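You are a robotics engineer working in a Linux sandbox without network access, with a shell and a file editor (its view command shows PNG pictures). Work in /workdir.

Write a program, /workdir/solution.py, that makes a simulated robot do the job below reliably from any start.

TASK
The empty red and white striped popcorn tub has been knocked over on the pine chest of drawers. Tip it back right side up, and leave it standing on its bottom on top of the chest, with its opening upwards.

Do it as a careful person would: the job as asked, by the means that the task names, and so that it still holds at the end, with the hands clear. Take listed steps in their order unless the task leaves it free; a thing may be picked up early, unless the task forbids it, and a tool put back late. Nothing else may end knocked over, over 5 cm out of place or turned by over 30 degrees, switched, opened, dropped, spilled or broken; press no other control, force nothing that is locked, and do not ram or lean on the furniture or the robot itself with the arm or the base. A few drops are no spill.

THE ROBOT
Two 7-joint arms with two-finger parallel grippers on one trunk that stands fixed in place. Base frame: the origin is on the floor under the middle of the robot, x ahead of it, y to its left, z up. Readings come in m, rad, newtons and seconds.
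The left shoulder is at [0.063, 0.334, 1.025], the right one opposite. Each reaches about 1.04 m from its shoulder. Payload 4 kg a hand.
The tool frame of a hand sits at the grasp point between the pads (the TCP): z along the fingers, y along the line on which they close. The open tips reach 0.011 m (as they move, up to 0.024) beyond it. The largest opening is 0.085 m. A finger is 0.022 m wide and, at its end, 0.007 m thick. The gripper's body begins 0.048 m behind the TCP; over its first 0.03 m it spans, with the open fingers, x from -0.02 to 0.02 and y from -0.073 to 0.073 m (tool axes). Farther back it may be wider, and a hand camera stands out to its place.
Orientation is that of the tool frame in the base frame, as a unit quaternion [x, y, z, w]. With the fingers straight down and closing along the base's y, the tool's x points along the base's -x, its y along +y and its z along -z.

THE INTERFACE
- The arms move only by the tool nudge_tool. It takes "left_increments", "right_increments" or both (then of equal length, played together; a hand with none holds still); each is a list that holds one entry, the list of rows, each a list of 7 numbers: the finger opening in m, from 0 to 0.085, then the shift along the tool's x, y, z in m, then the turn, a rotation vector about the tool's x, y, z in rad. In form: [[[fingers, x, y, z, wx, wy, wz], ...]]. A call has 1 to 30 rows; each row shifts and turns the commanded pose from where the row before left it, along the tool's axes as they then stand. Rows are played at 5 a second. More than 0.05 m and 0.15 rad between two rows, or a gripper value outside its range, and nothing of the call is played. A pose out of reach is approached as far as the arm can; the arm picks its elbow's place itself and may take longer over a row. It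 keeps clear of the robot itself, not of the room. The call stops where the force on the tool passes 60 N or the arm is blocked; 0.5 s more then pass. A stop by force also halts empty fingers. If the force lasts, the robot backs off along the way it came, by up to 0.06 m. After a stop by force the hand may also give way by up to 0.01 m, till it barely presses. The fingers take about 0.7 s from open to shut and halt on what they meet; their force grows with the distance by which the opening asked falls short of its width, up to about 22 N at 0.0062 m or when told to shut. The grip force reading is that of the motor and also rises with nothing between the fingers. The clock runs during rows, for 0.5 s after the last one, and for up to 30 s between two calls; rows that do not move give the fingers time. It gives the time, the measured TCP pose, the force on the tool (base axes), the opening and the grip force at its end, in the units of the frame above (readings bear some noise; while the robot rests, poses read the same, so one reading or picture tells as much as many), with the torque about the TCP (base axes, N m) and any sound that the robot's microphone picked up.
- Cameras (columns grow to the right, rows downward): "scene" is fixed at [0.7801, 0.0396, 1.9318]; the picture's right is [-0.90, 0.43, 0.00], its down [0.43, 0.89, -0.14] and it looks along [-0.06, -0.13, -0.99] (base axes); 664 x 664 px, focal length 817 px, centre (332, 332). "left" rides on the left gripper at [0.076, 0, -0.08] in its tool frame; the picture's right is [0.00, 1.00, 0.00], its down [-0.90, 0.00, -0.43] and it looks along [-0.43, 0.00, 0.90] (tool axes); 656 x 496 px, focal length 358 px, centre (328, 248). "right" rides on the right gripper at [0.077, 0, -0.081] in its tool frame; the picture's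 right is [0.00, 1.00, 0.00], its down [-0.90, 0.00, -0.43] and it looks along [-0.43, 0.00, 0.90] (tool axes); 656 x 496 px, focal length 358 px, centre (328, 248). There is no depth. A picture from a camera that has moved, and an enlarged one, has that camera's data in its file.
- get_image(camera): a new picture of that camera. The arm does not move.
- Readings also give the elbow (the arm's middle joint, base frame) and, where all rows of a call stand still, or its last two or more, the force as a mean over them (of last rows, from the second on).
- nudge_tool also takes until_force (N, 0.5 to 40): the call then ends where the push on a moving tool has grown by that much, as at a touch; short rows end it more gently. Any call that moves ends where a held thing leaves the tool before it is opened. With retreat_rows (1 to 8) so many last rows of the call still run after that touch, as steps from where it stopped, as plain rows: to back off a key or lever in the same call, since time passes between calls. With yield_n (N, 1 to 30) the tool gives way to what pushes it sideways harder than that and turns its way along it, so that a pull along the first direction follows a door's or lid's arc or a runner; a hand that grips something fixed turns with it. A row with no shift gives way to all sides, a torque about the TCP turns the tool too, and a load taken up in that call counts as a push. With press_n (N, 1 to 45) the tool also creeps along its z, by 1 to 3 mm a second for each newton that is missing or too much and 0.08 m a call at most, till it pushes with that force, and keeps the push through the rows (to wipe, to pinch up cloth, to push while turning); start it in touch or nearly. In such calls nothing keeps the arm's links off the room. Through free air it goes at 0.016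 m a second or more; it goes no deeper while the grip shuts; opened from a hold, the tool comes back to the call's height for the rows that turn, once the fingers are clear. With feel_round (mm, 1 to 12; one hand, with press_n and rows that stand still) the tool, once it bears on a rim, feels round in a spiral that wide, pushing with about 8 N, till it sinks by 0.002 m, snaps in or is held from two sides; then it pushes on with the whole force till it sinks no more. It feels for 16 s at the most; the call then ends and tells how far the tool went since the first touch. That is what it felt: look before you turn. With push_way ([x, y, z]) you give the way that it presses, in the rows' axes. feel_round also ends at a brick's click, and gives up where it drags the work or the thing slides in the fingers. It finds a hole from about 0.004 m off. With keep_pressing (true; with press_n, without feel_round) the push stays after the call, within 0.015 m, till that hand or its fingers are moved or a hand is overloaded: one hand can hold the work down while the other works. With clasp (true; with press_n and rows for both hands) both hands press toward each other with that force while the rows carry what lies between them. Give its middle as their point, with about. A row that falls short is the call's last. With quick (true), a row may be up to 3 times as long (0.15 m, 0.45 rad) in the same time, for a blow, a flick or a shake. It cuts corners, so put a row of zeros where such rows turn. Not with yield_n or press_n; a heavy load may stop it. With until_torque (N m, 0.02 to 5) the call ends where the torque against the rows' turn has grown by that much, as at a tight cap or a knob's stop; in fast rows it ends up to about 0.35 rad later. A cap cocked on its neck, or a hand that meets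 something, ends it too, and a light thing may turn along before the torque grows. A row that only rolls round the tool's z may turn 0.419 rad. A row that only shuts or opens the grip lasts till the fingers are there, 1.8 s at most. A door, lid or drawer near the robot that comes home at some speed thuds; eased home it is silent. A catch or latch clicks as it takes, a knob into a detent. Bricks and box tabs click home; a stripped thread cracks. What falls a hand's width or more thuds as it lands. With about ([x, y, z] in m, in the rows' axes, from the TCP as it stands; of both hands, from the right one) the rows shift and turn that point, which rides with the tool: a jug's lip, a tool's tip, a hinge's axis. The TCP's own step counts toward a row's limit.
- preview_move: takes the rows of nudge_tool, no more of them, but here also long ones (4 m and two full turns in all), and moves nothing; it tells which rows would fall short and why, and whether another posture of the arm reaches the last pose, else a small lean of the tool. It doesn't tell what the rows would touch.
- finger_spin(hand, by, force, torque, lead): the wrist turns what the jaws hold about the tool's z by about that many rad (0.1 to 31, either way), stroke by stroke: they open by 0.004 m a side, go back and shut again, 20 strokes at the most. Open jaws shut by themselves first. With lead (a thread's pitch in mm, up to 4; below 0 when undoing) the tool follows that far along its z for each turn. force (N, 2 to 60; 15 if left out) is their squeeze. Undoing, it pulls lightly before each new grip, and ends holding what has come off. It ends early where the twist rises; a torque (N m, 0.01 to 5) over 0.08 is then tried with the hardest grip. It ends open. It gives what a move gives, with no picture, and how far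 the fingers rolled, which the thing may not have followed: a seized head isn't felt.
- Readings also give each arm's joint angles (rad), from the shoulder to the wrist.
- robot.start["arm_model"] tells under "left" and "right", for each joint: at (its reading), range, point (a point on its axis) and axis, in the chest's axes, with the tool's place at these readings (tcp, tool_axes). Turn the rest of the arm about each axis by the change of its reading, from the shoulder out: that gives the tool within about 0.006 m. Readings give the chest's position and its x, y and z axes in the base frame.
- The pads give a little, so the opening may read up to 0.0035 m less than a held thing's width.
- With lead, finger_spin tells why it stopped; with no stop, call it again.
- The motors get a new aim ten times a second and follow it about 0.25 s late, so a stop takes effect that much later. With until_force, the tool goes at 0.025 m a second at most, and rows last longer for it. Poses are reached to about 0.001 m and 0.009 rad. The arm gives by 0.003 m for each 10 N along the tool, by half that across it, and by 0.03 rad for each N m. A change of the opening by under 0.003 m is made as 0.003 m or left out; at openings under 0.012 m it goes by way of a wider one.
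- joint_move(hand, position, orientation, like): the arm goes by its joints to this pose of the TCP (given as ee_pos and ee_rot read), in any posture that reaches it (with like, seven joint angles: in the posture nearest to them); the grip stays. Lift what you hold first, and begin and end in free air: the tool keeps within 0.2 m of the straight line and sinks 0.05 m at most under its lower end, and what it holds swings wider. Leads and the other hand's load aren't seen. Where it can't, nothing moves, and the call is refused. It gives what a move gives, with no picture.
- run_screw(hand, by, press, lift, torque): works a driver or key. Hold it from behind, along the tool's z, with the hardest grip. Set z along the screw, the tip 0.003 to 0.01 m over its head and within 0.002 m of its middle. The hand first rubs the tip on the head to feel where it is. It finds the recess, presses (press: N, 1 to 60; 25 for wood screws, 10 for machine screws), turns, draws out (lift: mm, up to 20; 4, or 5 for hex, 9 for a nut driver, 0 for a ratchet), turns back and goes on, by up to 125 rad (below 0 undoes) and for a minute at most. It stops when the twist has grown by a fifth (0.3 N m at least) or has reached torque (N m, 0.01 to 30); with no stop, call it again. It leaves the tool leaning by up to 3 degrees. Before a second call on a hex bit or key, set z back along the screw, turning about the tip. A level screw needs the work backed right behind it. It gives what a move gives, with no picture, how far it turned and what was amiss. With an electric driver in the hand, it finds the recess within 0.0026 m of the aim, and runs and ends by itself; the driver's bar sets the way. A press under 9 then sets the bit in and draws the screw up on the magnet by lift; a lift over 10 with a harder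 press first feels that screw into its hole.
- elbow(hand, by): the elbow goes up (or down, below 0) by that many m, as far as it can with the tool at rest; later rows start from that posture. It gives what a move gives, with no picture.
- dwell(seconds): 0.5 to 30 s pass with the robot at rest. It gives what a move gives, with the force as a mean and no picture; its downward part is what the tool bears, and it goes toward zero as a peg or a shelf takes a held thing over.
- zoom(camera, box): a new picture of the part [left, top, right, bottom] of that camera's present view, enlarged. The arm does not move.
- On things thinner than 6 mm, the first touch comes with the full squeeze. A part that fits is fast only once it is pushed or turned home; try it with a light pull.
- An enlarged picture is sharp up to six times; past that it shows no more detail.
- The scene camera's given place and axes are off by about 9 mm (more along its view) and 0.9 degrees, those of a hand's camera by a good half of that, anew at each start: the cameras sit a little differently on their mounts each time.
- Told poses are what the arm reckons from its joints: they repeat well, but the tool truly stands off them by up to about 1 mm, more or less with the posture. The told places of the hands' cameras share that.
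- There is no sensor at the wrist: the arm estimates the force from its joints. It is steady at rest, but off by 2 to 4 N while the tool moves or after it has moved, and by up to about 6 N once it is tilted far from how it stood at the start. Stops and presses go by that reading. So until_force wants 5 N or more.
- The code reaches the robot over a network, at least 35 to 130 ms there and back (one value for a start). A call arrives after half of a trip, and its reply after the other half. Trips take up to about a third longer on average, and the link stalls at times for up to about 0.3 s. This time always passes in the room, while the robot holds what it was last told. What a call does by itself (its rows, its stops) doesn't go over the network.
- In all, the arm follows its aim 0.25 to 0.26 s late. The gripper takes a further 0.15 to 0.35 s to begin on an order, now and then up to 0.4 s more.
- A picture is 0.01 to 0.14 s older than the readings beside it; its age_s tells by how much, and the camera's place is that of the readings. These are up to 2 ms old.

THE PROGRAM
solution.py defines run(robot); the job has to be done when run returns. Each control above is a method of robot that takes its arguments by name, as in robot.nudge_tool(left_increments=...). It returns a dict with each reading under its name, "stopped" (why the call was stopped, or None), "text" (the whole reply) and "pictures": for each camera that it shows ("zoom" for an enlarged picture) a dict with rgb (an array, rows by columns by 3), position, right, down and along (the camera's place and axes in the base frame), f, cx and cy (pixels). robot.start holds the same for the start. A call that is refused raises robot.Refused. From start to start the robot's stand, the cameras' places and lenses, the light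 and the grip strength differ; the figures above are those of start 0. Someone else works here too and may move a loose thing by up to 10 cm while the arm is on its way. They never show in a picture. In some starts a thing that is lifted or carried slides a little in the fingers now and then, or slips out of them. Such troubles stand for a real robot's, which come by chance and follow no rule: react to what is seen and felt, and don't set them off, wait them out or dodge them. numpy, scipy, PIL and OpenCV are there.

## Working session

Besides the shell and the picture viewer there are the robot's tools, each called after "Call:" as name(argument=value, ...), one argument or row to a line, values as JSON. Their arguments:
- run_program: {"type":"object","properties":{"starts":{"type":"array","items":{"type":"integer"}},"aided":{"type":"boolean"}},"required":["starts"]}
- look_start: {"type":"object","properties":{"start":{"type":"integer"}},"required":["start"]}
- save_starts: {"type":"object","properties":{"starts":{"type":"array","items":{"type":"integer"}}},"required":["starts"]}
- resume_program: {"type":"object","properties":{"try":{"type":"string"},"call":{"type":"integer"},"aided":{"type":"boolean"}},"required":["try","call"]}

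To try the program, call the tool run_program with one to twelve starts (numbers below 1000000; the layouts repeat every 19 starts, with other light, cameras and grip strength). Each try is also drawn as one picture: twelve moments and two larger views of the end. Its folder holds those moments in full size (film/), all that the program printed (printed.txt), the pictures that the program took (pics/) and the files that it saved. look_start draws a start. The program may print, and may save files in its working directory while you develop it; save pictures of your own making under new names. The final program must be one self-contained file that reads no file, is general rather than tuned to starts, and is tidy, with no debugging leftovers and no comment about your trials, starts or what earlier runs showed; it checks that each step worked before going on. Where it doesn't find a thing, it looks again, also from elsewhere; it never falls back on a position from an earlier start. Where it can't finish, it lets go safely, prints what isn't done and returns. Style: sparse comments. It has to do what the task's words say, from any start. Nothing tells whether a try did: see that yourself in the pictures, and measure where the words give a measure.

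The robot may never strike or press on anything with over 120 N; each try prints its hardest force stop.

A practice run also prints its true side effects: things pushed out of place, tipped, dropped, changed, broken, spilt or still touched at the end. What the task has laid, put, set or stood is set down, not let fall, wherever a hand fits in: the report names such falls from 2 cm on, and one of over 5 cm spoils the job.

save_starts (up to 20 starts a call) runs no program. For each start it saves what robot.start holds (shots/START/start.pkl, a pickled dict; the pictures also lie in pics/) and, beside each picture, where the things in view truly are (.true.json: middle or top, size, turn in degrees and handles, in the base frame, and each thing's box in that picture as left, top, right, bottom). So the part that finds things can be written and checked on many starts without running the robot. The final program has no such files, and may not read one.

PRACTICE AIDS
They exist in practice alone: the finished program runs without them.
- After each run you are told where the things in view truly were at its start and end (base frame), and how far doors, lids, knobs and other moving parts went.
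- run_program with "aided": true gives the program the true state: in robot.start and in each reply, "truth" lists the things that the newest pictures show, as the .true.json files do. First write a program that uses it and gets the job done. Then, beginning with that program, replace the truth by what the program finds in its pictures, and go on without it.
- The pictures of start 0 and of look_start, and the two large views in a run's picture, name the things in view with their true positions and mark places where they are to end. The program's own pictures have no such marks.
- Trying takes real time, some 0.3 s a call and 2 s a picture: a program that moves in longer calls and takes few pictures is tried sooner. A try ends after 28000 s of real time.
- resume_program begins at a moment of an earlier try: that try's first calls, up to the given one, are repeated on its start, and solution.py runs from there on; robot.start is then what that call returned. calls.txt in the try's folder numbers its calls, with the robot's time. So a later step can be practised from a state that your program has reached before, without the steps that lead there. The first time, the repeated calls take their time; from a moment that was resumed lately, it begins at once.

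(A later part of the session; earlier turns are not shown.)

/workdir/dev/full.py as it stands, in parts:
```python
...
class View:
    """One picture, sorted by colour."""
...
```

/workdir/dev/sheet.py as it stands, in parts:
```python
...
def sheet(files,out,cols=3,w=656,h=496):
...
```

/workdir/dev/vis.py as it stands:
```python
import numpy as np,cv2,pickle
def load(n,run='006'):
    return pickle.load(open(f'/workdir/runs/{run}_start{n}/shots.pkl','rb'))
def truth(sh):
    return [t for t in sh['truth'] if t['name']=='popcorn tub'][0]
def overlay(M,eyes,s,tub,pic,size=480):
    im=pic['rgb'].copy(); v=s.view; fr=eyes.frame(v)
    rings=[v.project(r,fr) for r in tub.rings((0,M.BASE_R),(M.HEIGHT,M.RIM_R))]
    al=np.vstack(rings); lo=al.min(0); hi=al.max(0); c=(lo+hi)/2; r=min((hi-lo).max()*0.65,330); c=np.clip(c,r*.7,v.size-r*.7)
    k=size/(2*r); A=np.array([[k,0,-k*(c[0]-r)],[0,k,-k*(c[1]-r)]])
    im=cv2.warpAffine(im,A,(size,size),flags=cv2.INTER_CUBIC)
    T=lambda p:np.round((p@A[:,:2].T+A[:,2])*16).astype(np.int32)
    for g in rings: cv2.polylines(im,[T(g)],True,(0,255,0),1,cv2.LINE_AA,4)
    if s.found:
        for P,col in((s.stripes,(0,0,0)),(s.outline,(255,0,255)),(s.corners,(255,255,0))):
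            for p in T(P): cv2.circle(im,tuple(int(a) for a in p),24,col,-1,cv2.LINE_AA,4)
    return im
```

View /workdir/runs/015_start20112/film.png

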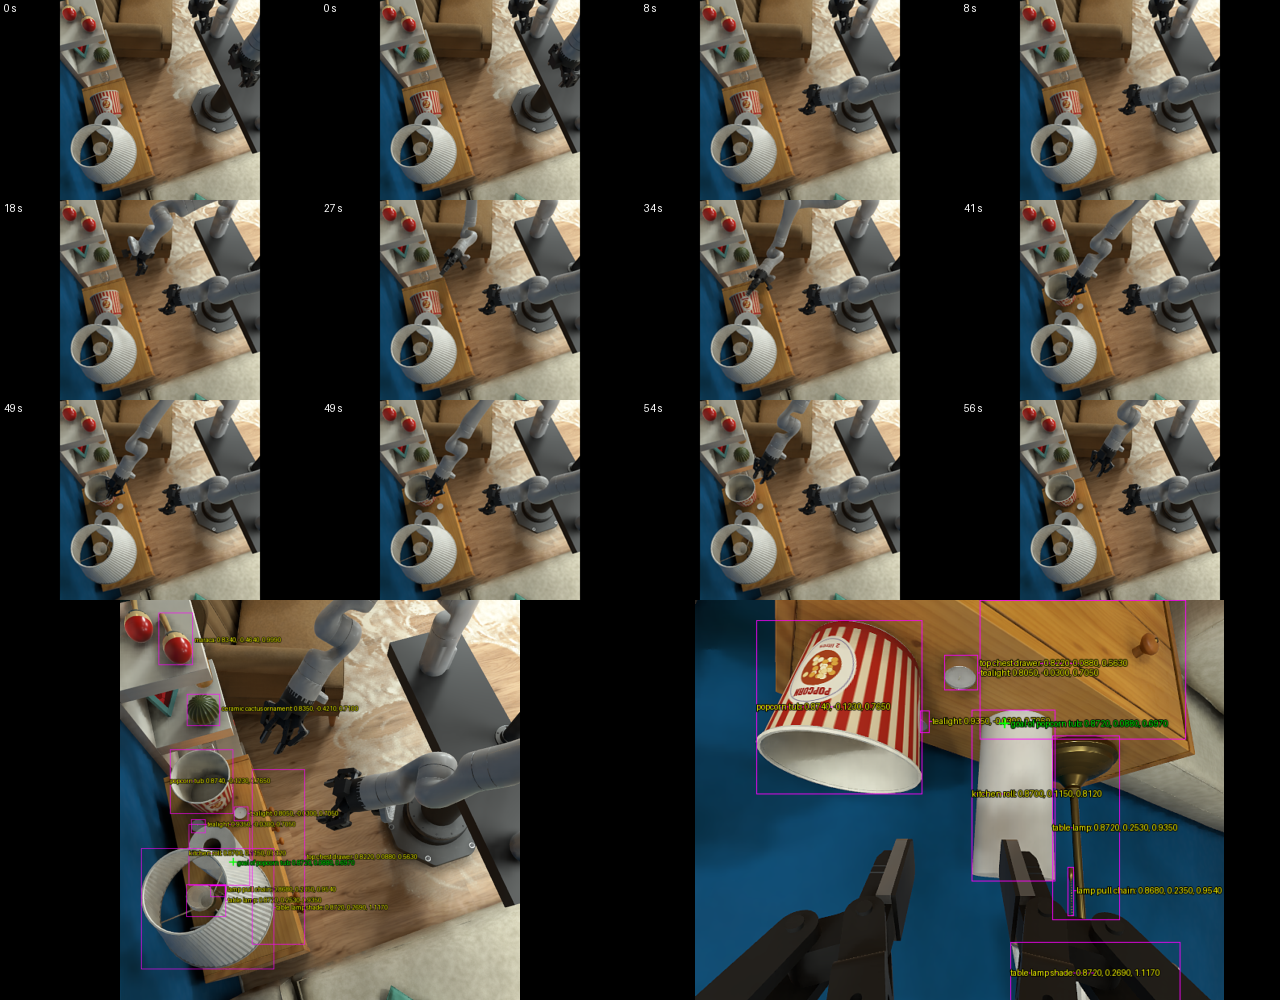

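View /workdir/runs/015_start20415/film.png

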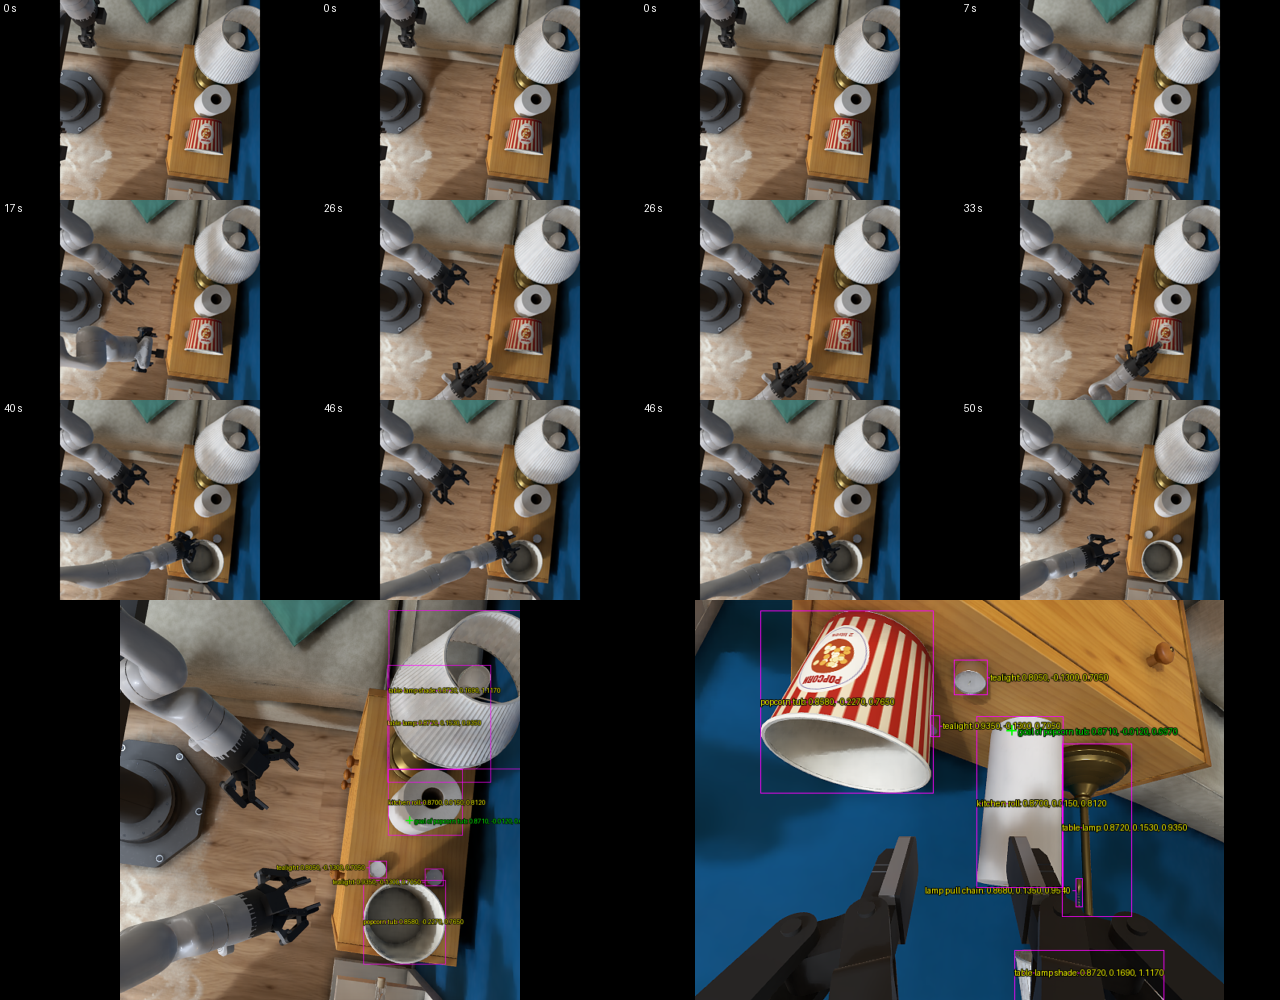

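```bash
cd /workdir && cp solution.py dev/final_v1.py; cat runs/015_start20112/calls.txt | cut -c1-170; ls runs/015_start20112 runs/015_start20112/film
```

```text
1 0.1 s get_image
2 0.2 s get_image
3 0.3 s get_image
4 4.9 s preview_move
5 7.7 s nudge_tool
6 7.7 s preview_move
7 10.7 s nudge_tool
8 10.8 s get_image
9 10.8 s get_image
10 10.9 s zoom
11 11.6 s preview_move
12 18.1 s nudge_tool
13 19.5 s nudge_tool
14 19.6 s get_image
15 19.6 s get_image
16 19.8 s zoom
17 20.6 s preview_move
18 27.1 s nudge_tool
19 28.1 s nudge_tool
20 28.2 s get_image
21 28.3 s get_image
22 28.4 s zoom
23 31.8 s nudge_tool
24 31.8 s get_image
25 31.9 s get_image
26 32.0 s zoom
27 34.1 s nudge_tool
28 34.2 s preview_move
29 37.0 s nudge_tool
30 37.0 s get_image
31 37.1 s get_image
32 37.2 s zoom
33 38.0 s preview_move
34 41.1 s nudge_tool
35 41.2 s get_image
36 41.3 s get_image
37 41.4 s zoom
38 42.3 s preview_move
39 44.2 s nudge_tool
40 44.5 s get_image
41 44.6 s get_image
42 44.7 s zoom
43 49.0 s nudge_tool
44 49.1 s get_image
45 49.2 s get_image
46 49.3 s zoom
47 51.9 s nudge_tool
48 54.1 s nudge_tool
49 54.1 s get_image
50 54.2 s get_image
51 54.3 s zoom
52 56.2 s nudge_tool
runs/015_start20112:
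calls.txt
film
film.png
pics
printed.txt
solution.py

runs/015_start20112/film:
00_0s.png
01_0s.png
02_8s.png
03_8s.png
04_18s.png
05_27s.png
06_34s.png
07_41s.png
08_49s.png
09_49s.png
10_54s.png
11_56s.png
```

```bash
cd /workdir && cat > dev/ends.py <<'E'
import sys,glob
from PIL import Image, ImageDraw
run=sys.argv[1]
ds=sorted(glob.glob(f'runs/{run}_start*'))
W=Image.new('RGB',(4*330,((len(ds)+3)//4)*330))
for i,d in enumerate(ds):
    f=sorted(glob.glob(d+'/film/*.png'))[-1]
    im=Image.open(f).convert('RGB').resize((328,328),Image.LANCZOS)
    ImageDraw.Draw(im).text((4,4),d.split('start')[1],fill=(255,255,0))
    W.paste(im,(i%4*330,i//4*330))
W.save(f'v/ends_{run}.png')
E
python dev/ends.py 015
```

```text
(no output)
```

View /workdir/v/ends_015.png

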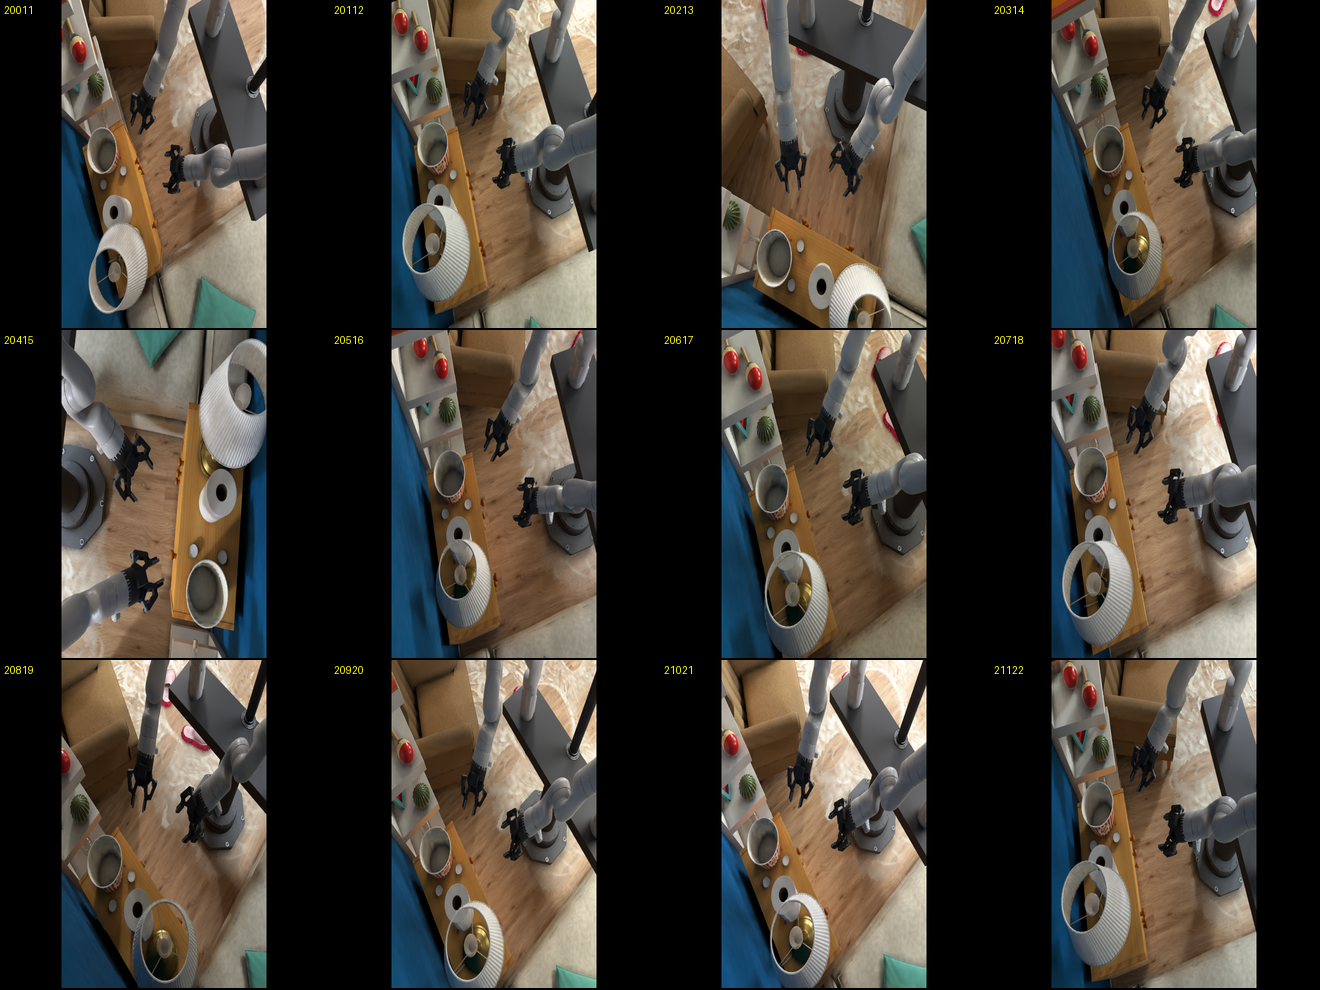

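Call:
run_program(
  starts=[431,5872,66013,74219,130777,258104,391556,467238,555001,682449,803317,999983],
)

```text
start 431: the program ran to its end; ended at 54 s after 47 calls; force stops 0; side effects: none; picture: runs/016_start431/film.png
truly, at the start (base frame, m): popcorn tub middle [0.87, -0.027, 0.769], turned -90.0 degrees; pine chest top top [0.872, 0.088, 0.697], turned -90.0 degrees
truly, at the end (base frame, m): popcorn tub middle [0.872, -0.12, 0.765], turned -88.0 degrees; pine chest top top [0.872, 0.088, 0.697], turned -90.0 degrees; tealight middle [0.805, -0.03, 0.705], turned -90.0 degrees; lamp pull chain middle [0.868, 0.235, 0.954], slid to -0.0 (shut 0.0, open 0.02); kitchen roll middle [0.87, 0.115, 0.812], turned -90.0 degrees; table lamp middle [0.872, 0.253, 0.935], turned -90.0 degrees; tealight middle [0.935, -0.03, 0.705], turned -90.0 degrees; table lamp shade middle [0.872, 0.269, 1.117], turned to -0.0 degrees (shut 0.0, open 360.0); maraca middle [0.834, -0.464, 0.999], turned -81.0 degrees; ceramic cactus ornament middle [0.835, -0.421, 0.71], turned -90.0 degrees; top chest drawer middle [0.822, 0.088, 0.563], slid to 0.0 (shut 0.0, open 0.19)
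truly, parts that move: lamp pull chain slides from 0 (shut) to 20 (open) mm: -0 at the start, -0 to -0 on the way, -0 at the end; table lamp shade turns from 0 (shut) to 360 (open) degrees: -0 at the start, -0 to -0 on the way, -0 at the end; top chest drawer slides from 0 (shut) to 190 (open) mm: 0 at the start, 0 to 0 on the way, 0 at the end
The tub stands upright on the chest.

start 5872: the program ran to its end; ended at 54 s after 47 calls; force stops 0; side effects: none; picture: runs/016_start5872/film.png
truly, at the start (base frame, m): popcorn tub middle [0.87, -0.027, 0.769], turned -90.0 degrees; pine chest top top [0.872, 0.088, 0.697], turned -90.0 degrees
truly, at the end (base frame, m): popcorn tub middle [0.865, -0.121, 0.765], turned -88.0 degrees; pine chest top top [0.872, 0.088, 0.697], turned -90.0 degrees; tealight middle [0.805, -0.03, 0.705], turned -90.0 degrees; lamp pull chain middle [0.868, 0.235, 0.954], slid to -0.0 (shut 0.0, open 0.02); kitchen roll middle [0.87, 0.115, 0.812], turned -90.0 degrees; table lamp middle [0.872, 0.253, 0.935], turned -90.0 degrees; tealight middle [0.935, -0.03, 0.705], turned -90.0 degrees; maraca middle [0.834, -0.464, 0.999], turned -81.0 degrees; table lamp shade middle [0.872, 0.269, 1.117], turned to -0.0 degrees (shut 0.0, open 360.0); ceramic cactus ornament middle [0.835, -0.421, 0.71], turned -90.0 degrees
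truly, parts that move: lamp pull chain slides from 0 (shut) to 20 (open) mm: -0 at the start, -0 to -0 on the way, -0 at the end; table lamp shade turns from 0 (shut) to 360 (open) degrees: -0 at the start, -0 to -0 on the way, -0 at the end; top chest drawer slides from 0 (shut) to 190 (open) mm: 0 at the start, 0 to 0 on the way, 0 at the end
The tub stands upright on the chest.

start 66013: the program ran to its end; ended at 54 s after 47 calls; force stops 0; side effects: none; picture: runs/016_start66013/film.png
truly, at the start (base frame, m): popcorn tub middle [0.87, -0.027, 0.769], turned -90.0 degrees
truly, at the end (base frame, m): popcorn tub middle [0.871, -0.12, 0.765], turned -87.0 degrees; pine chest top top [0.872, 0.088, 0.697], turned -90.0 degrees; tealight middle [0.805, -0.03, 0.705], turned -90.0 degrees; kitchen roll middle [0.87, 0.115, 0.812], turned -90.0 degrees; lamp pull chain middle [0.868, 0.235, 0.954], slid to -0.0 (shut 0.0, open 0.02); table lamp middle [0.872, 0.253, 0.935], turned -90.0 degrees; tealight middle [0.935, -0.03, 0.705], turned -90.0 degrees; maraca middle [0.834, -0.464, 0.999], turned -81.0 degrees; table lamp shade middle [0.872, 0.269, 1.117], turned to -0.0 degrees (shut 0.0, open 360.0); ceramic cactus ornament middle [0.835, -0.421, 0.71], turned -90.0 degrees
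truly, parts that move: lamp pull chain slides from 0 (shut) to 20 (open) mm: -0 at the start, -0 to -0 on the way, -0 at the end; table lamp shade turns from 0 (shut) to 360 (open) degrees: -0 at the start, -0 to -0 on the way, -0 at the end; top chest drawer slides from 0 (shut) to 190 (open) mm: 0 at the start, 0 to 0 on the way, 0 at the end
The tub stands upright on the chest.

start 74219: the program ran to its end; ended at 55 s after 47 calls; force stops 0; side effects: none; picture: runs/016_start74219/film.png
truly, at the start (base frame, m): popcorn tub middle [0.92, -0.077, 0.769], turned -90.0 degrees; pine chest top top [0.922, 0.038, 0.697], turned -90.0 degrees
truly, at the end (base frame, m): popcorn tub middle [0.918, -0.174, 0.765], turned -87.0 degrees; pine chest top top [0.922, 0.038, 0.697], turned -90.0 degrees; tealight middle [0.855, -0.08, 0.705], turned -90.0 degrees; lamp pull chain middle [0.918, 0.185, 0.954], slid to -0.0 (shut 0.0, open 0.02); kitchen roll middle [0.92, 0.065, 0.812], turned -90.0 degrees; table lamp middle [0.922, 0.203, 0.935], turned -90.0 degrees; maraca middle [0.884, -0.514, 0.999], turned -81.0 degrees; table lamp shade middle [0.922, 0.219, 1.117], turned to -0.0 degrees (shut 0.0, open 360.0); tealight middle [0.985, -0.08, 0.705], turned -90.0 degrees; ceramic cactus ornament middle [0.885, -0.471, 0.71], turned -90.0 degrees
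truly, parts that move: table lamp shade turns from 0 (shut) to 360 (open) degrees: -0 at the start, -0 to -0 on the way, -0 at the end; lamp pull chain slides from 0 (shut) to 20 (open) mm: -0 at the start, -0 to -0 on the way, -0 at the end; top chest drawer slides from 0 (shut) to 190 (open) mm: 0 at the start, 0 to 0 on the way, 0 at the end
The tub stands upright on the chest.

start 130777: the program ran to its end; ended at 53 s after 47 calls; force stops 0; side effects: none; picture: runs/016_start130777/film.png
truly, at the start (base frame, m): popcorn tub middle [0.87, -0.127, 0.769], turned -90.0 degrees; table lamp shade middle [0.872, 0.169, 1.117], turned to -0.0 degrees (shut 0.0, open 360.0)
truly, at the end (base frame, m): popcorn tub middle [0.855, -0.229, 0.765], turned -87.0 degrees; pine chest top top [0.871, -0.012, 0.697], turned -90.0 degrees; tealight middle [0.805, -0.13, 0.705], turned -90.0 degrees; kitchen roll middle [0.87, 0.015, 0.812], turned -90.0 degrees; lamp pull chain middle [0.868, 0.135, 0.954], slid to -0.0 (shut 0.0, open 0.02); table lamp middle [0.872, 0.153, 0.935], turned -90.0 degrees; maraca middle [0.834, -0.564, 0.999], turned -81.0 degrees; tealight middle [0.935, -0.13, 0.705], turned -90.0 degrees; table lamp shade middle [0.872, 0.169, 1.117], turned to -0.0 degrees (shut 0.0, open 360.0); ceramic cactus ornament middle [0.835, -0.521, 0.71], turned -90.0 degrees; top chest drawer middle [0.822, -0.012, 0.563], slid to 0.0 (shut 0.0, open 0.19)
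truly, parts that move: table lamp shade turns from 0 (shut) to 360 (open) degrees: -0 at the start, -0 to -0 on the way, -0 at the end; lamp pull chain slides from 0 (shut) to 20 (open) mm: -0 at the start, -0 to -0 on the way, -0 at the end; top chest drawer slides from 0 (shut) to 190 (open) mm: 0 at the start, 0 to 0 on the way, 0 at the end
The tub stands upright on the chest.

start 258104: the program ran to its end; ended at 87 s after 69 calls; force stops 0; side effects: none; picture: runs/016_start258104/film.png
truly, at the start (base frame, m): popcorn tub middle [0.92, -0.077, 0.769], turned -90.0 degrees; pine chest top top [0.922, 0.038, 0.697], turned -90.0 degrees
truly, at the end (base frame, m): popcorn tub middle [0.92, -0.077, 0.769], turned -90.0 degrees; pine chest top top [0.922, 0.038, 0.697], turned -90.0 degrees; tealight middle [0.855, -0.08, 0.705], turned -90.0 degrees; kitchen roll middle [0.92, 0.065, 0.812], turned -90.0 degrees; tealight middle [0.985, -0.08, 0.705], turned -90.0 degrees; lamp pull chain middle [0.918, 0.185, 0.954], slid to -0.0 (shut 0.0, open 0.02); maraca middle [0.884, -0.514, 0.999], turned -81.0 degrees; table lamp middle [0.922, 0.203, 0.935], turned -90.0 degrees; table lamp shade middle [0.922, 0.219, 1.117], turned to -0.0 degrees (shut 0.0, open 360.0); ceramic cactus ornament middle [0.885, -0.471, 0.71], turned -90.0 degrees; top chest drawer middle [0.872, 0.038, 0.563], slid to 0.0 (shut 0.0, open 0.19)
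truly, parts that move: table lamp shade turns from 0 (shut) to 360 (open) degrees: -0 at the start, -0 to -0 on the way, -0 at the end; lamp pull chain slides from 0 (shut) to 20 (open) mm: -0 at the start, -0 to -0 on the way, -0 at the end; top chest drawer slides from 0 (shut) to 190 (open) mm: 0 at the start, 0 to 0 on the way, 0 at the end
Setback: the top of the chest was not seen
Setback: the top of the chest was not seen
Setback: the top of the chest was not seen
Setback: the top of the chest was not seen
Setback: the top of the chest was not seen
Not done: the tub does not stand upright on the chest (the top of the chest was not seen).

start 391556: the program ran to its end; ended at 58 s after 47 calls; force stops 0; side effects: none; picture: runs/016_start391556/film.png
truly, at the start (base frame, m): popcorn tub middle [0.87, -0.027, 0.769], turned -90.0 degrees; pine chest top top [0.872, 0.088, 0.697], turned -90.0 degrees
truly, at the end (base frame, m): popcorn tub middle [0.873, -0.12, 0.765], turned -89.0 degrees; pine chest top top [0.872, 0.088, 0.697], turned -90.0 degrees; tealight middle [0.805, -0.03, 0.705], turned -90.0 degrees; lamp pull chain middle [0.868, 0.235, 0.954], slid to -0.0 (shut 0.0, open 0.02); kitchen roll middle [0.87, 0.115, 0.812], turned -90.0 degrees; table lamp middle [0.872, 0.253, 0.935], turned -90.0 degrees; tealight middle [0.935, -0.03, 0.705], turned -90.0 degrees; table lamp shade middle [0.872, 0.27, 1.117], turned to -0.0 degrees (shut 0.0, open 360.0); maraca middle [0.834, -0.464, 0.999], turned -81.0 degrees; ceramic cactus ornament middle [0.835, -0.421, 0.71], turned -90.0 degrees
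truly, parts that move: lamp pull chain slides from 0 (shut) to 20 (open) mm: -0 at the start, -0 to -0 on the way, -0 at the end; table lamp shade turns from 0 (shut) to 360 (open) degrees: -0 at the start, -0 to -0 on the way, -0 at the end; top chest drawer slides from 0 (shut) to 190 (open) mm: 0 at the start, 0 to 0 on the way, 0 at the end
The tub stands upright on the chest.

start 467238: the program ran to its end; ended at 54 s after 47 calls; force stops 0; side effects: none; picture: runs/016_start467238/film.png
truly, at the start (base frame, m): popcorn tub middle [0.87, -0.127, 0.769], turned -90.0 degrees; pine chest top top [0.872, -0.012, 0.697], turned -90.0 degrees; table lamp shade middle [0.872, 0.17, 1.117], turned to -0.0 degrees (shut 0.0, open 360.0)
truly, at the end (base frame, m): popcorn tub middle [0.875, -0.221, 0.765], turned -87.0 degrees; pine chest top top [0.872, -0.012, 0.697], turned -90.0 degrees; tealight middle [0.805, -0.13, 0.705], turned -90.0 degrees; lamp pull chain middle [0.868, 0.135, 0.954], slid to -0.0 (shut 0.0, open 0.02); kitchen roll middle [0.87, 0.015, 0.812], turned -90.0 degrees; table lamp middle [0.872, 0.153, 0.935], turned -90.0 degrees; tealight middle [0.935, -0.13, 0.705], turned -90.0 degrees; table lamp shade middle [0.872, 0.17, 1.117], turned to -0.0 degrees (shut 0.0, open 360.0); maraca middle [0.834, -0.564, 0.999], turned -81.0 degrees; ceramic cactus ornament middle [0.835, -0.521, 0.71], turned -90.0 degrees
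truly, parts that move: table lamp shade turns from 0 (shut) to 360 (open) degrees: -0 at the start, -0 to -0 on the way, -0 at the end; lamp pull chain slides from 0 (shut) to 20 (open) mm: -0 at the start, -0 to -0 on the way, -0 at the end; top chest drawer slides from 0 (shut) to 190 (open) mm: 0 at the start, 0 to 0 on the way, 0 at the end
The tub stands upright on the chest.

start 555001: the program ran to its end; ended at 57 s after 47 calls; force stops 0; side effects: none; picture: runs/016_start555001/film.png
truly, at the start (base frame, m): popcorn tub middle [0.92, -0.077, 0.769], turned -90.0 degrees; pine chest top top [0.922, 0.038, 0.697], turned -90.0 degrees
truly, at the end (base frame, m): popcorn tub middle [0.926, -0.173, 0.765], turned -87.0 degrees; pine chest top top [0.922, 0.038, 0.697], turned -90.0 degrees; tealight middle [0.855, -0.08, 0.705], turned -90.0 degrees; lamp pull chain middle [0.918, 0.185, 0.954], slid to -0.0 (shut 0.0, open 0.02); kitchen roll middle [0.92, 0.065, 0.812], turned -90.0 degrees; table lamp middle [0.922, 0.203, 0.935], turned -90.0 degrees; maraca middle [0.884, -0.514, 0.999], turned -81.0 degrees; table lamp shade middle [0.922, 0.219, 1.117], turned to -0.0 degrees (shut 0.0, open 360.0); tealight middle [0.985, -0.08, 0.705], turned -90.0 degrees; ceramic cactus ornament middle [0.885, -0.471, 0.71], turned -90.0 degrees
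truly, parts that move: table lamp shade turns from 0 (shut) to 360 (open) degrees: -0 at the start, -0 to -0 on the way, -0 at the end; lamp pull chain slides from 0 (shut) to 20 (open) mm: -0 at the start, -0 to -0 on the way, -0 at the end; top chest drawer slides from 0 (shut) to 190 (open) mm: 0 at the start, 0 to 0 on the way, 0 at the end
The tub stands upright on the chest.

start 682449: the program ran to its end; ended at 55 s after 47 calls; force stops 0; side effects: none; picture: runs/016_start682449/film.png
truly, at the start (base frame, m): popcorn tub middle [0.87, -0.027, 0.769], turned -90.0 degrees; pine chest top top [0.872, 0.088, 0.697], turned -90.0 degrees
truly, at the end (base frame, m): popcorn tub middle [0.868, -0.121, 0.765], turned -86.0 degrees; pine chest top top [0.872, 0.088, 0.697], turned -90.0 degrees; tealight middle [0.805, -0.03, 0.705], turned -90.0 degrees; lamp pull chain middle [0.868, 0.235, 0.954], slid to -0.0 (shut 0.0, open 0.02); kitchen roll middle [0.87, 0.115, 0.812], turned -90.0 degrees; table lamp middle [0.872, 0.253, 0.935], turned -90.0 degrees; table lamp shade middle [0.872, 0.269, 1.117], turned to -0.0 degrees (shut 0.0, open 360.0); maraca middle [0.834, -0.464, 0.999], turned -81.0 degrees; tealight middle [0.937, -0.03, 0.705], turned -90.0 degrees; ceramic cactus ornament middle [0.835, -0.421, 0.71], turned -90.0 degrees
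truly, parts that move: lamp pull chain slides from 0 (shut) to 20 (open) mm: -0 at the start, -0 to -0 on the way, -0 at the end; table lamp shade turns from 0 (shut) to 360 (open) degrees: -0 at the start, -0 to -0 on the way, -0 at the end; top chest drawer slides from 0 (shut) to 190 (open) mm: 0 at the start, 0 to 0 on the way, 0 at the end
The tub stands upright on the chest.

start 803317: the program ran to its end; ended at 53 s after 47 calls; force stops 0; side effects: none; picture: runs/016_start803317/film.png
truly, at the start (base frame, m): popcorn tub middle [0.92, -0.077, 0.769], turned -90.0 degrees
truly, at the end (base frame, m): popcorn tub middle [0.915, -0.171, 0.765], turned -86.0 degrees; pine chest top top [0.922, 0.038, 0.697], turned -90.0 degrees; tealight middle [0.855, -0.08, 0.705], turned -90.0 degrees; lamp pull chain middle [0.918, 0.185, 0.954], slid to -0.0 (shut 0.0, open 0.02); kitchen roll middle [0.92, 0.065, 0.812], turned -90.0 degrees; table lamp middle [0.922, 0.203, 0.935], turned -90.0 degrees; tealight middle [0.985, -0.08, 0.705], turned -90.0 degrees; maraca middle [0.884, -0.514, 0.999], turned -81.0 degrees; table lamp shade middle [0.922, 0.219, 1.117], turned to -0.0 degrees (shut 0.0, open 360.0); ceramic cactus ornament middle [0.885, -0.471, 0.71], turned -90.0 degrees
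truly, parts that move: lamp pull chain slides from 0 (shut) to 20 (open) mm: -0 at the start, -0 to -0 on the way, -0 at the end; table lamp shade turns from 0 (shut) to 360 (open) degrees: -0 at the start, -0 to -0 on the way, -0 at the end; top chest drawer slides from 0 (shut) to 190 (open) mm: 0 at the start, 0 to 0 on the way, 0 at the end
The tub stands upright on the chest.

start 999983: the program ran to its end; ended at 51 s after 47 calls; force stops 0; side effects: none; picture: runs/016_start999983/film.png
truly, at the start (base frame, m): popcorn tub middle [0.87, -0.027, 0.769], turned -90.0 degrees; pine chest top top [0.872, 0.088, 0.697], turned -90.0 degrees
truly, at the end (base frame, m): popcorn tub middle [0.872, -0.126, 0.765], turned -88.0 degrees; pine chest top top [0.872, 0.088, 0.697], turned -90.0 degrees; tealight middle [0.805, -0.03, 0.705], turned -90.0 degrees; lamp pull chain middle [0.868, 0.235, 0.954], slid to -0.0 (shut 0.0, open 0.02); kitchen roll middle [0.87, 0.115, 0.812], turned -90.0 degrees; table lamp middle [0.872, 0.253, 0.935], turned -90.0 degrees; maraca middle [0.834, -0.464, 0.999], turned -81.0 degrees; tealight middle [0.935, -0.03, 0.705], turned -90.0 degrees; table lamp shade middle [0.872, 0.269, 1.117], turned to -0.0 degrees (shut 0.0, open 360.0); ceramic cactus ornament middle [0.835, -0.421, 0.71], turned -90.0 degrees
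truly, parts that move: lamp pull chain slides from 0 (shut) to 20 (open) mm: -0 at the start, -0 to -0 on the way, -0 at the end; table lamp shade turns from 0 (shut) to 360 (open) degrees: -0 at the start, -0 to -0 on the way, -0 at the end; top chest drawer slides from 0 (shut) to 190 (open) mm: 0 at the start, 0 to 0 on the way, 0 at the end
The tub stands upright on the chest.
```

```bash
cd /workdir && ls runs/016_start258104/pics | head -40; cat runs/016_start258104/calls.txt | head -30; cat dev/sheet.py; cat dev/t7.py | head -60; cat dev/log.py
```

```text
000_left.json
000_left.png
000_right.json
000_right.png
000_scene.json
000_scene.png
001_scene.json
001_scene.png
002_right.json
002_right.png
003_left.json
003_left.png
009_right.json
009_right.png
010_left.json
010_left.png
011_zoom.json
011_zoom.png
016_right.json
016_right.png
017_left.json
017_left.png
018_zoom.json
018_zoom.png
025_right.json
025_right.png
026_left.json
026_left.png
027_zoom.json
027_zoom.png
031_right.json
031_right.png
032_left.json
032_left.png
033_zoom.json
033_zoom.png
040_right.json
040_right.png
041_left.json
041_left.png
1 0.1 s get_image
2 0.2 s get_image
3 0.2 s get_image
4 3.9 s preview_move
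5 6.9 s nudge_tool
6 7.0 s preview_move
7 9.7 s nudge_tool
8 9.8 s get_image
9 9.9 s get_image
10 10.0 s zoom
11 11.1 s preview_move
12 17.7 s nudge_tool
13 19.0 s nudge_tool
14 19.1 s get_image
15 19.1 s get_image
16 19.2 s zoom
17 21.8 s dwell
18 21.8 s preview_move
19 22.6 s nudge_tool
20 22.6 s preview_move
21 28.0 s nudge_tool
22 28.0 s get_image
23 28.1 s get_image
24 28.2 s zoom
25 28.9 s preview_move
26 35.0 s nudge_tool
27 35.1 s get_image
28 35.1 s get_image
29 35.2 s zoom
30 37.8 s dwell
import sys,glob
from PIL import Image,ImageDraw
def sheet(files,out,cols=3,w=656,h=496):
    rows=(len(files)+cols-1)//cols
    im=Image.new('RGB',(w*cols,h*rows))
    for j,f in enumerate(files):
        p=Image.open(f).convert('RGB') if isinstance(f,str) else Image.fromarray(f)
        s=min(w/p.width,h/p.height); p=p.resize((int(p.width*s),int(p.height*s)),Image.LANCZOS)
        ImageDraw.Draw(p).text((3,3),f[-28:] if isinstance(f,str) else str(j),fill=(255,255,0),font_size=16)
        im.paste(p,(w*(j%cols),h*(j//cols)))
    im.save(out)
if __name__=='__main__': sheet(sys.argv[3:],sys.argv[1],int(sys.argv[2]))
import sys,re,pickle;sys.path.insert(0,'dev')
import full as M, numpy as np, cv2
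from vis import overlay; from sheet import sheet
from t4 import spheres
def replay(run,n):
    S=pickle.load(open(f'runs/{run}_start{n}/shots.pkl','rb')); L=open(f'runs/{run}_start{n}/log.txt').read().split('\n')
    steps=[]
    for l in L:
        m=re.match(r'(survey|measure|track) #(\d+).* c=\[(.*?)\] tilt=(\S+) ax=\[(.*?)\]',l)
        if m:
            k=int(m[2]); sh=[s for s in S if k-2<=s['n']<=k]
            steps.append((m[1],M.Tub(np.array(m[3].split(),float),M.unit(np.array(m[5].split(),float))),sh,[M.View(s['cam'],s['pic'],spheres(s['state'])) for s in sh]))
    return steps
if __name__=='__main__':
  ims=[]
  for n,which in((310,(3,5,6)),(301,(6,)),(306,(5,)),(304,(5,))):
    st=replay('010',n); e=M.Eyes()
    G=M.Job.sight(st[0][3],st[0][1].centre); t=e.refine(G,st[0][1],(0.012,0.008,0.004,0.0015),True)
    G2=M.Job.sight(st[1][3],st[1][1].centre); t=e.refine(G+G2,t,(0.006,0.003,0.001),True); e.trust()
    for i in which:
        _,t0,sh,V=st[i]; G=M.Job.sight(V,t0.centre)
        for cal in(False,True):
            e.forget(); t=e.refine(G,t0,(0.008,0.003,0.0015),cal)
            print(n,i,cal,np.round(t.centre,4),round(np.degrees(t.tilt()),1),[round(float(e.misfit(g,t,0.004)),2) for g in G])
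        ims+=[overlay(M,e,g,t,sh[V.index(g.view)]['pic']) for g in G[:2]]
  sheet(ims,'v/s.png',4,480,480)


import pickle as _pk, time as _tm, traceback as _tb
_LOG=open('log.txt','w'); _SH=[]
def _log(*a): print(*a,file=_LOG,flush=True)
class _Spy:
    def __init__(s,r): s._r=r; s.start=r.start; s.Refused=r.Refused; s.truth=None; s.n=0; s.state=dict(r.start); s.hook=None; s.lines=99
    def __getattr__(s,k):
        f=getattr(s._r,k)
        def call(**kw):
            s.n+=1
            rep=(s.hook(s,k,kw) if s.hook else None) or f(**kw)
            if rep.get('truth'):
                s.truth=[t for t in rep['truth'] if t['name']=='popcorn tub'] or s.truth
            if 'clock' in rep: s.state.update(rep)
            if k=='nudge_tool':
                h='left' if 'left_increments' in kw else 'right'
                _log(f'  #{s.n} nudge {h} {len(kw[h+"_increments"][0])} t={rep["clock"]} p={rep[h+"_ee_pos"]} F={rep[h+"_force"]} w={rep[h+"_width"]} g={rep[h+"_grip_force"]} q={rep[h+"_joint angles"]} stop={(rep["stopped"] or "")[:60]}', [l for l in rep['text'].split('\n') if not l.startswith(('left','right','chest','clock','stopped'))] or '')
                if rep['stopped'] and 'as much as was asked' not in rep['stopped'] or len(rep['text'].split('\n'))>s.lines+1: _log('     TEXT',[l for l in rep['text'].split('\n') if not l.startswith(('left_','right_','chest','clock'))], [x for x in rep if not x.startswith(('left_','right_','chest'))])
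            elif k=='preview_move': _log(f'  #{s.n} preview',rep['text'][:260].replace('\n',' | '))
            elif k in('get_image','zoom'):
                _SH.append(dict(n=s.n,cam=kw['camera'],pic=list(rep['pictures'].values())[0],truth=rep.get('truth'),state={a:b for a,b in s.state.items() if a.startswith(('left','right'))}))
            return rep
        return call
_MAPS=[]
def _draw(top,tub):
    col=np.array([[90,90,90],[200,160,80],[255,0,0]],np.uint8)
    im=col[top.state[1]]; im[~top.outline]=0; im[(top.state[0]==2)&(top.state[1]!=2)]=(255,0,255); im[(top.to_tall==0)]=im[(top.to_tall==0)]//2+np.array([0,0,120],np.uint8)
    im=cv2.resize(im,None,fx=3,fy=3,interpolation=cv2.INTER_NEAREST)
    try:
        p=top.best_place(tub); q=((p-top.origin)/top.CELL*3+1).astype(int)
        cv2.circle(im,(int(q[1]),int(q[0])),int(BASE_R/top.CELL*3),(0,255,0),1)
    except Setback: pass
    return im[390:660,330:760]
def _wrap(name):
    f=getattr(Job,name)
    def g(self,*a,**k):
        t0=_tm.process_time()
        try: r=f(self,*a,**k)
        except Exception as e:
            _log(name,'RAISED',repr(e)); raise
        tub=r if isinstance(r,Tub) else self.tub
        line=f'{name} #{self.robot.n} cpu {_tm.process_time()-t0:.1f}'
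        if tub is not None: line+=f' c={np.round(tub.centre,4)} tilt={math.degrees(tub.tilt()):.1f} ax={np.round(tub.axis,2)} low={tub.lowest():.4f}'
        if self.top is not None: line+=f' top={self.top.height:.4f}'
        if name in('track','confirm'): line+=' '+' '.join(f'{s.view.camera[0]}{self.eyes.misfit(s,tub,0.004):.2f}' for s in (r[1] if name=='confirm' else r))
        if self.robot.truth and name in('track','find','confirm'): t=self.robot.truth[0]; line+=f' ERR {np.round((tub.centre-t["centre"])*1000,1)} {math.degrees(tub.tilt())-t["tilt"]:.1f}'
        if name in('track','chart','confirm') and self.top is not None: _MAPS.append(_draw(self.top,tub)); line+=f' place={np.round(self.top.xy.reshape(-1,2)[self.top.merit(tub).argmax()],3)}'
        _log(line); return r
    setattr(Job,name,g)
for _n in('find','track','chart','confirm','plan_pinch','pinch_rim','tip_up','lower','set_down','let_go','withdraw'): _wrap(_n)
_run=run
_HOOK=None
def run(robot):
    spy=_Spy(robot); spy.hook=_HOOK
    try: _run(spy)
    finally: _pk.dump(_SH,open('shots.pkl','wb')); _pk.dump(_MAPS,open('maps.pkl','wb'))
```

View /workdir/runs/016_start258104/film.png

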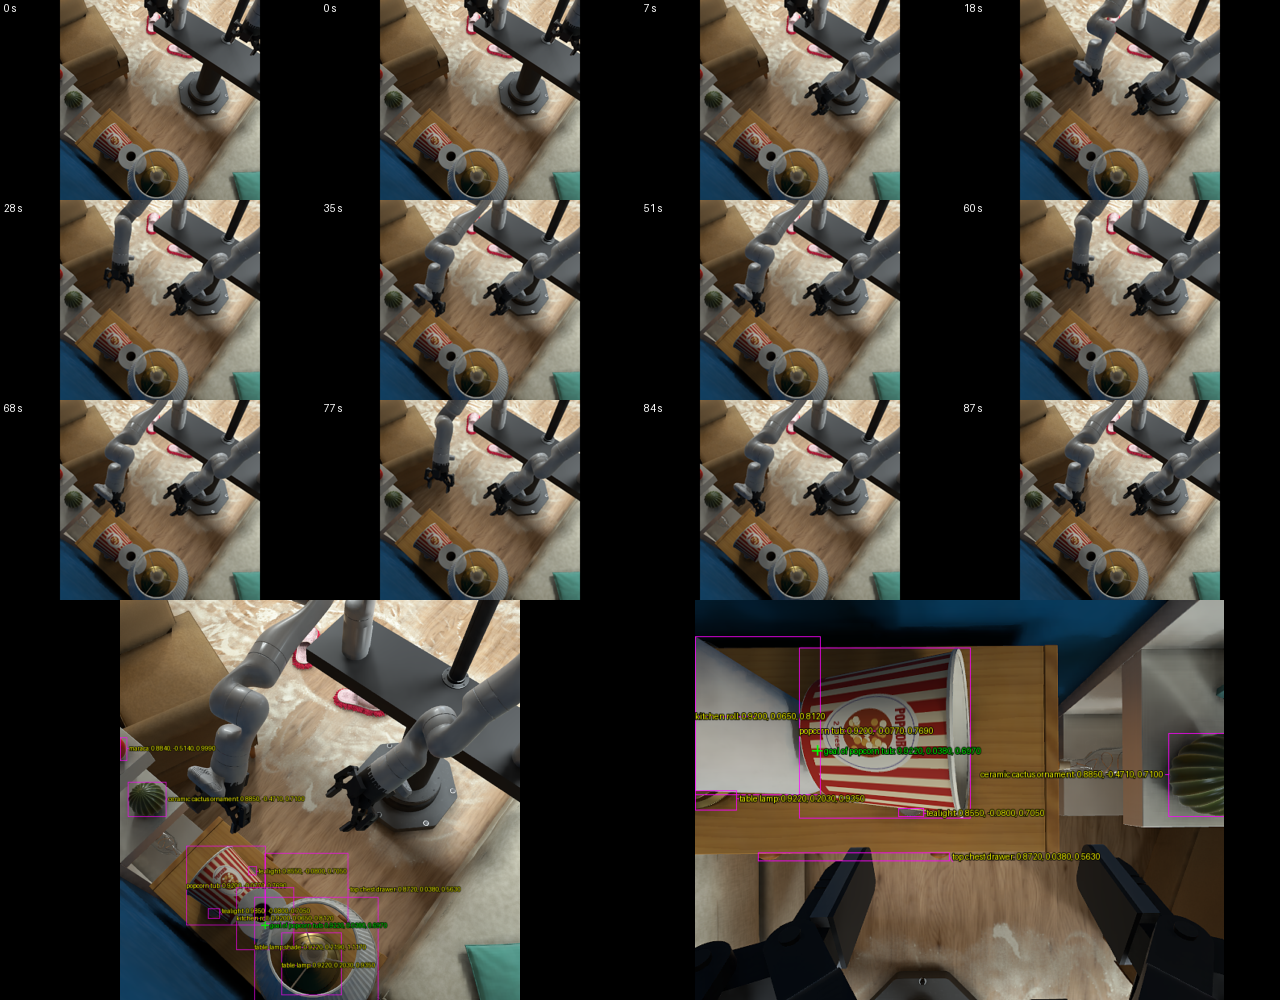

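```bash
cd /workdir && cat > dev/t8.py <<'E'
import sys,json;sys.path.insert(0,'dev')
import full as M, numpy as np, cv2
from PIL import Image
from sheet import sheet
def load(f):
    d=json.load(open(f[:-4]+'.json')); d['rgb']=np.array(Image.open(f).convert('RGB')); return d
def paint(v,rgb):
    o=rgb.copy(); o[v.backdrop]=(0,120,255); o[v.pine]=(0,255,0); o[v.red]=(255,0,255); return o
if __name__=='__main__':
    ims=[]
    for f in ('016_right','009_right','017_left'):
        p=load(f'runs/016_start258104/pics/{f}.png'); print(list(p))
        v=M.View('right',p); ims+=[p['rgb'],paint(v,p['rgb'])]
        hsv=cv2.cvtColor(cv2.GaussianBlur(p['rgb'].astype(np.float32),(0,0),.7)/255,cv2.COLOR_RGB2HSV)
        w=(hsv[...,0]>21)&(hsv[...,0]<48)&(hsv[...,2]>.06)
        print(np.histogram(hsv[...,1][w],bins=np.arange(.3,1.01,.05))[0], np.median(hsv[...,1][w&(hsv[...,1]>.55)]))
        if f=='016_right': print(hsv[150,400],hsv[290,100],hsv[380,300],hsv[320,500])
    sheet(ims,'v/s.png',2,500,378)
E
python dev/t8.py
```

```text
['position', 'right', 'down', 'along', 'f', 'cx', 'cy', 'age_s', 'rgb']
[ 265  967 4869 8688 5764  486  154  144   16    0    0    0    0    0] 0.58212715
[50.135918    0.47960666  0.3968825 ] [50.379597    0.50634813  0.39486665] [76.812416    0.11900059  0.44182864] [2.0822659e+02 5.2028096e-01 9.8572470e-02]
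['position', 'right', 'down', 'along', 'f', 'cx', 'cy', 'age_s', 'rgb']
[  161   235   458  6266  9855 11813 16865  2630   619   188   127   129
    67    10] 0.61170304
['position', 'right', 'down', 'along', 'f', 'cx', 'cy', 'age_s', 'rgb']
[ 3310  3169  2408  3739  7821  7187 10198 38863 20306 29680  1890  1016
  1290   497] 0.69860584
```

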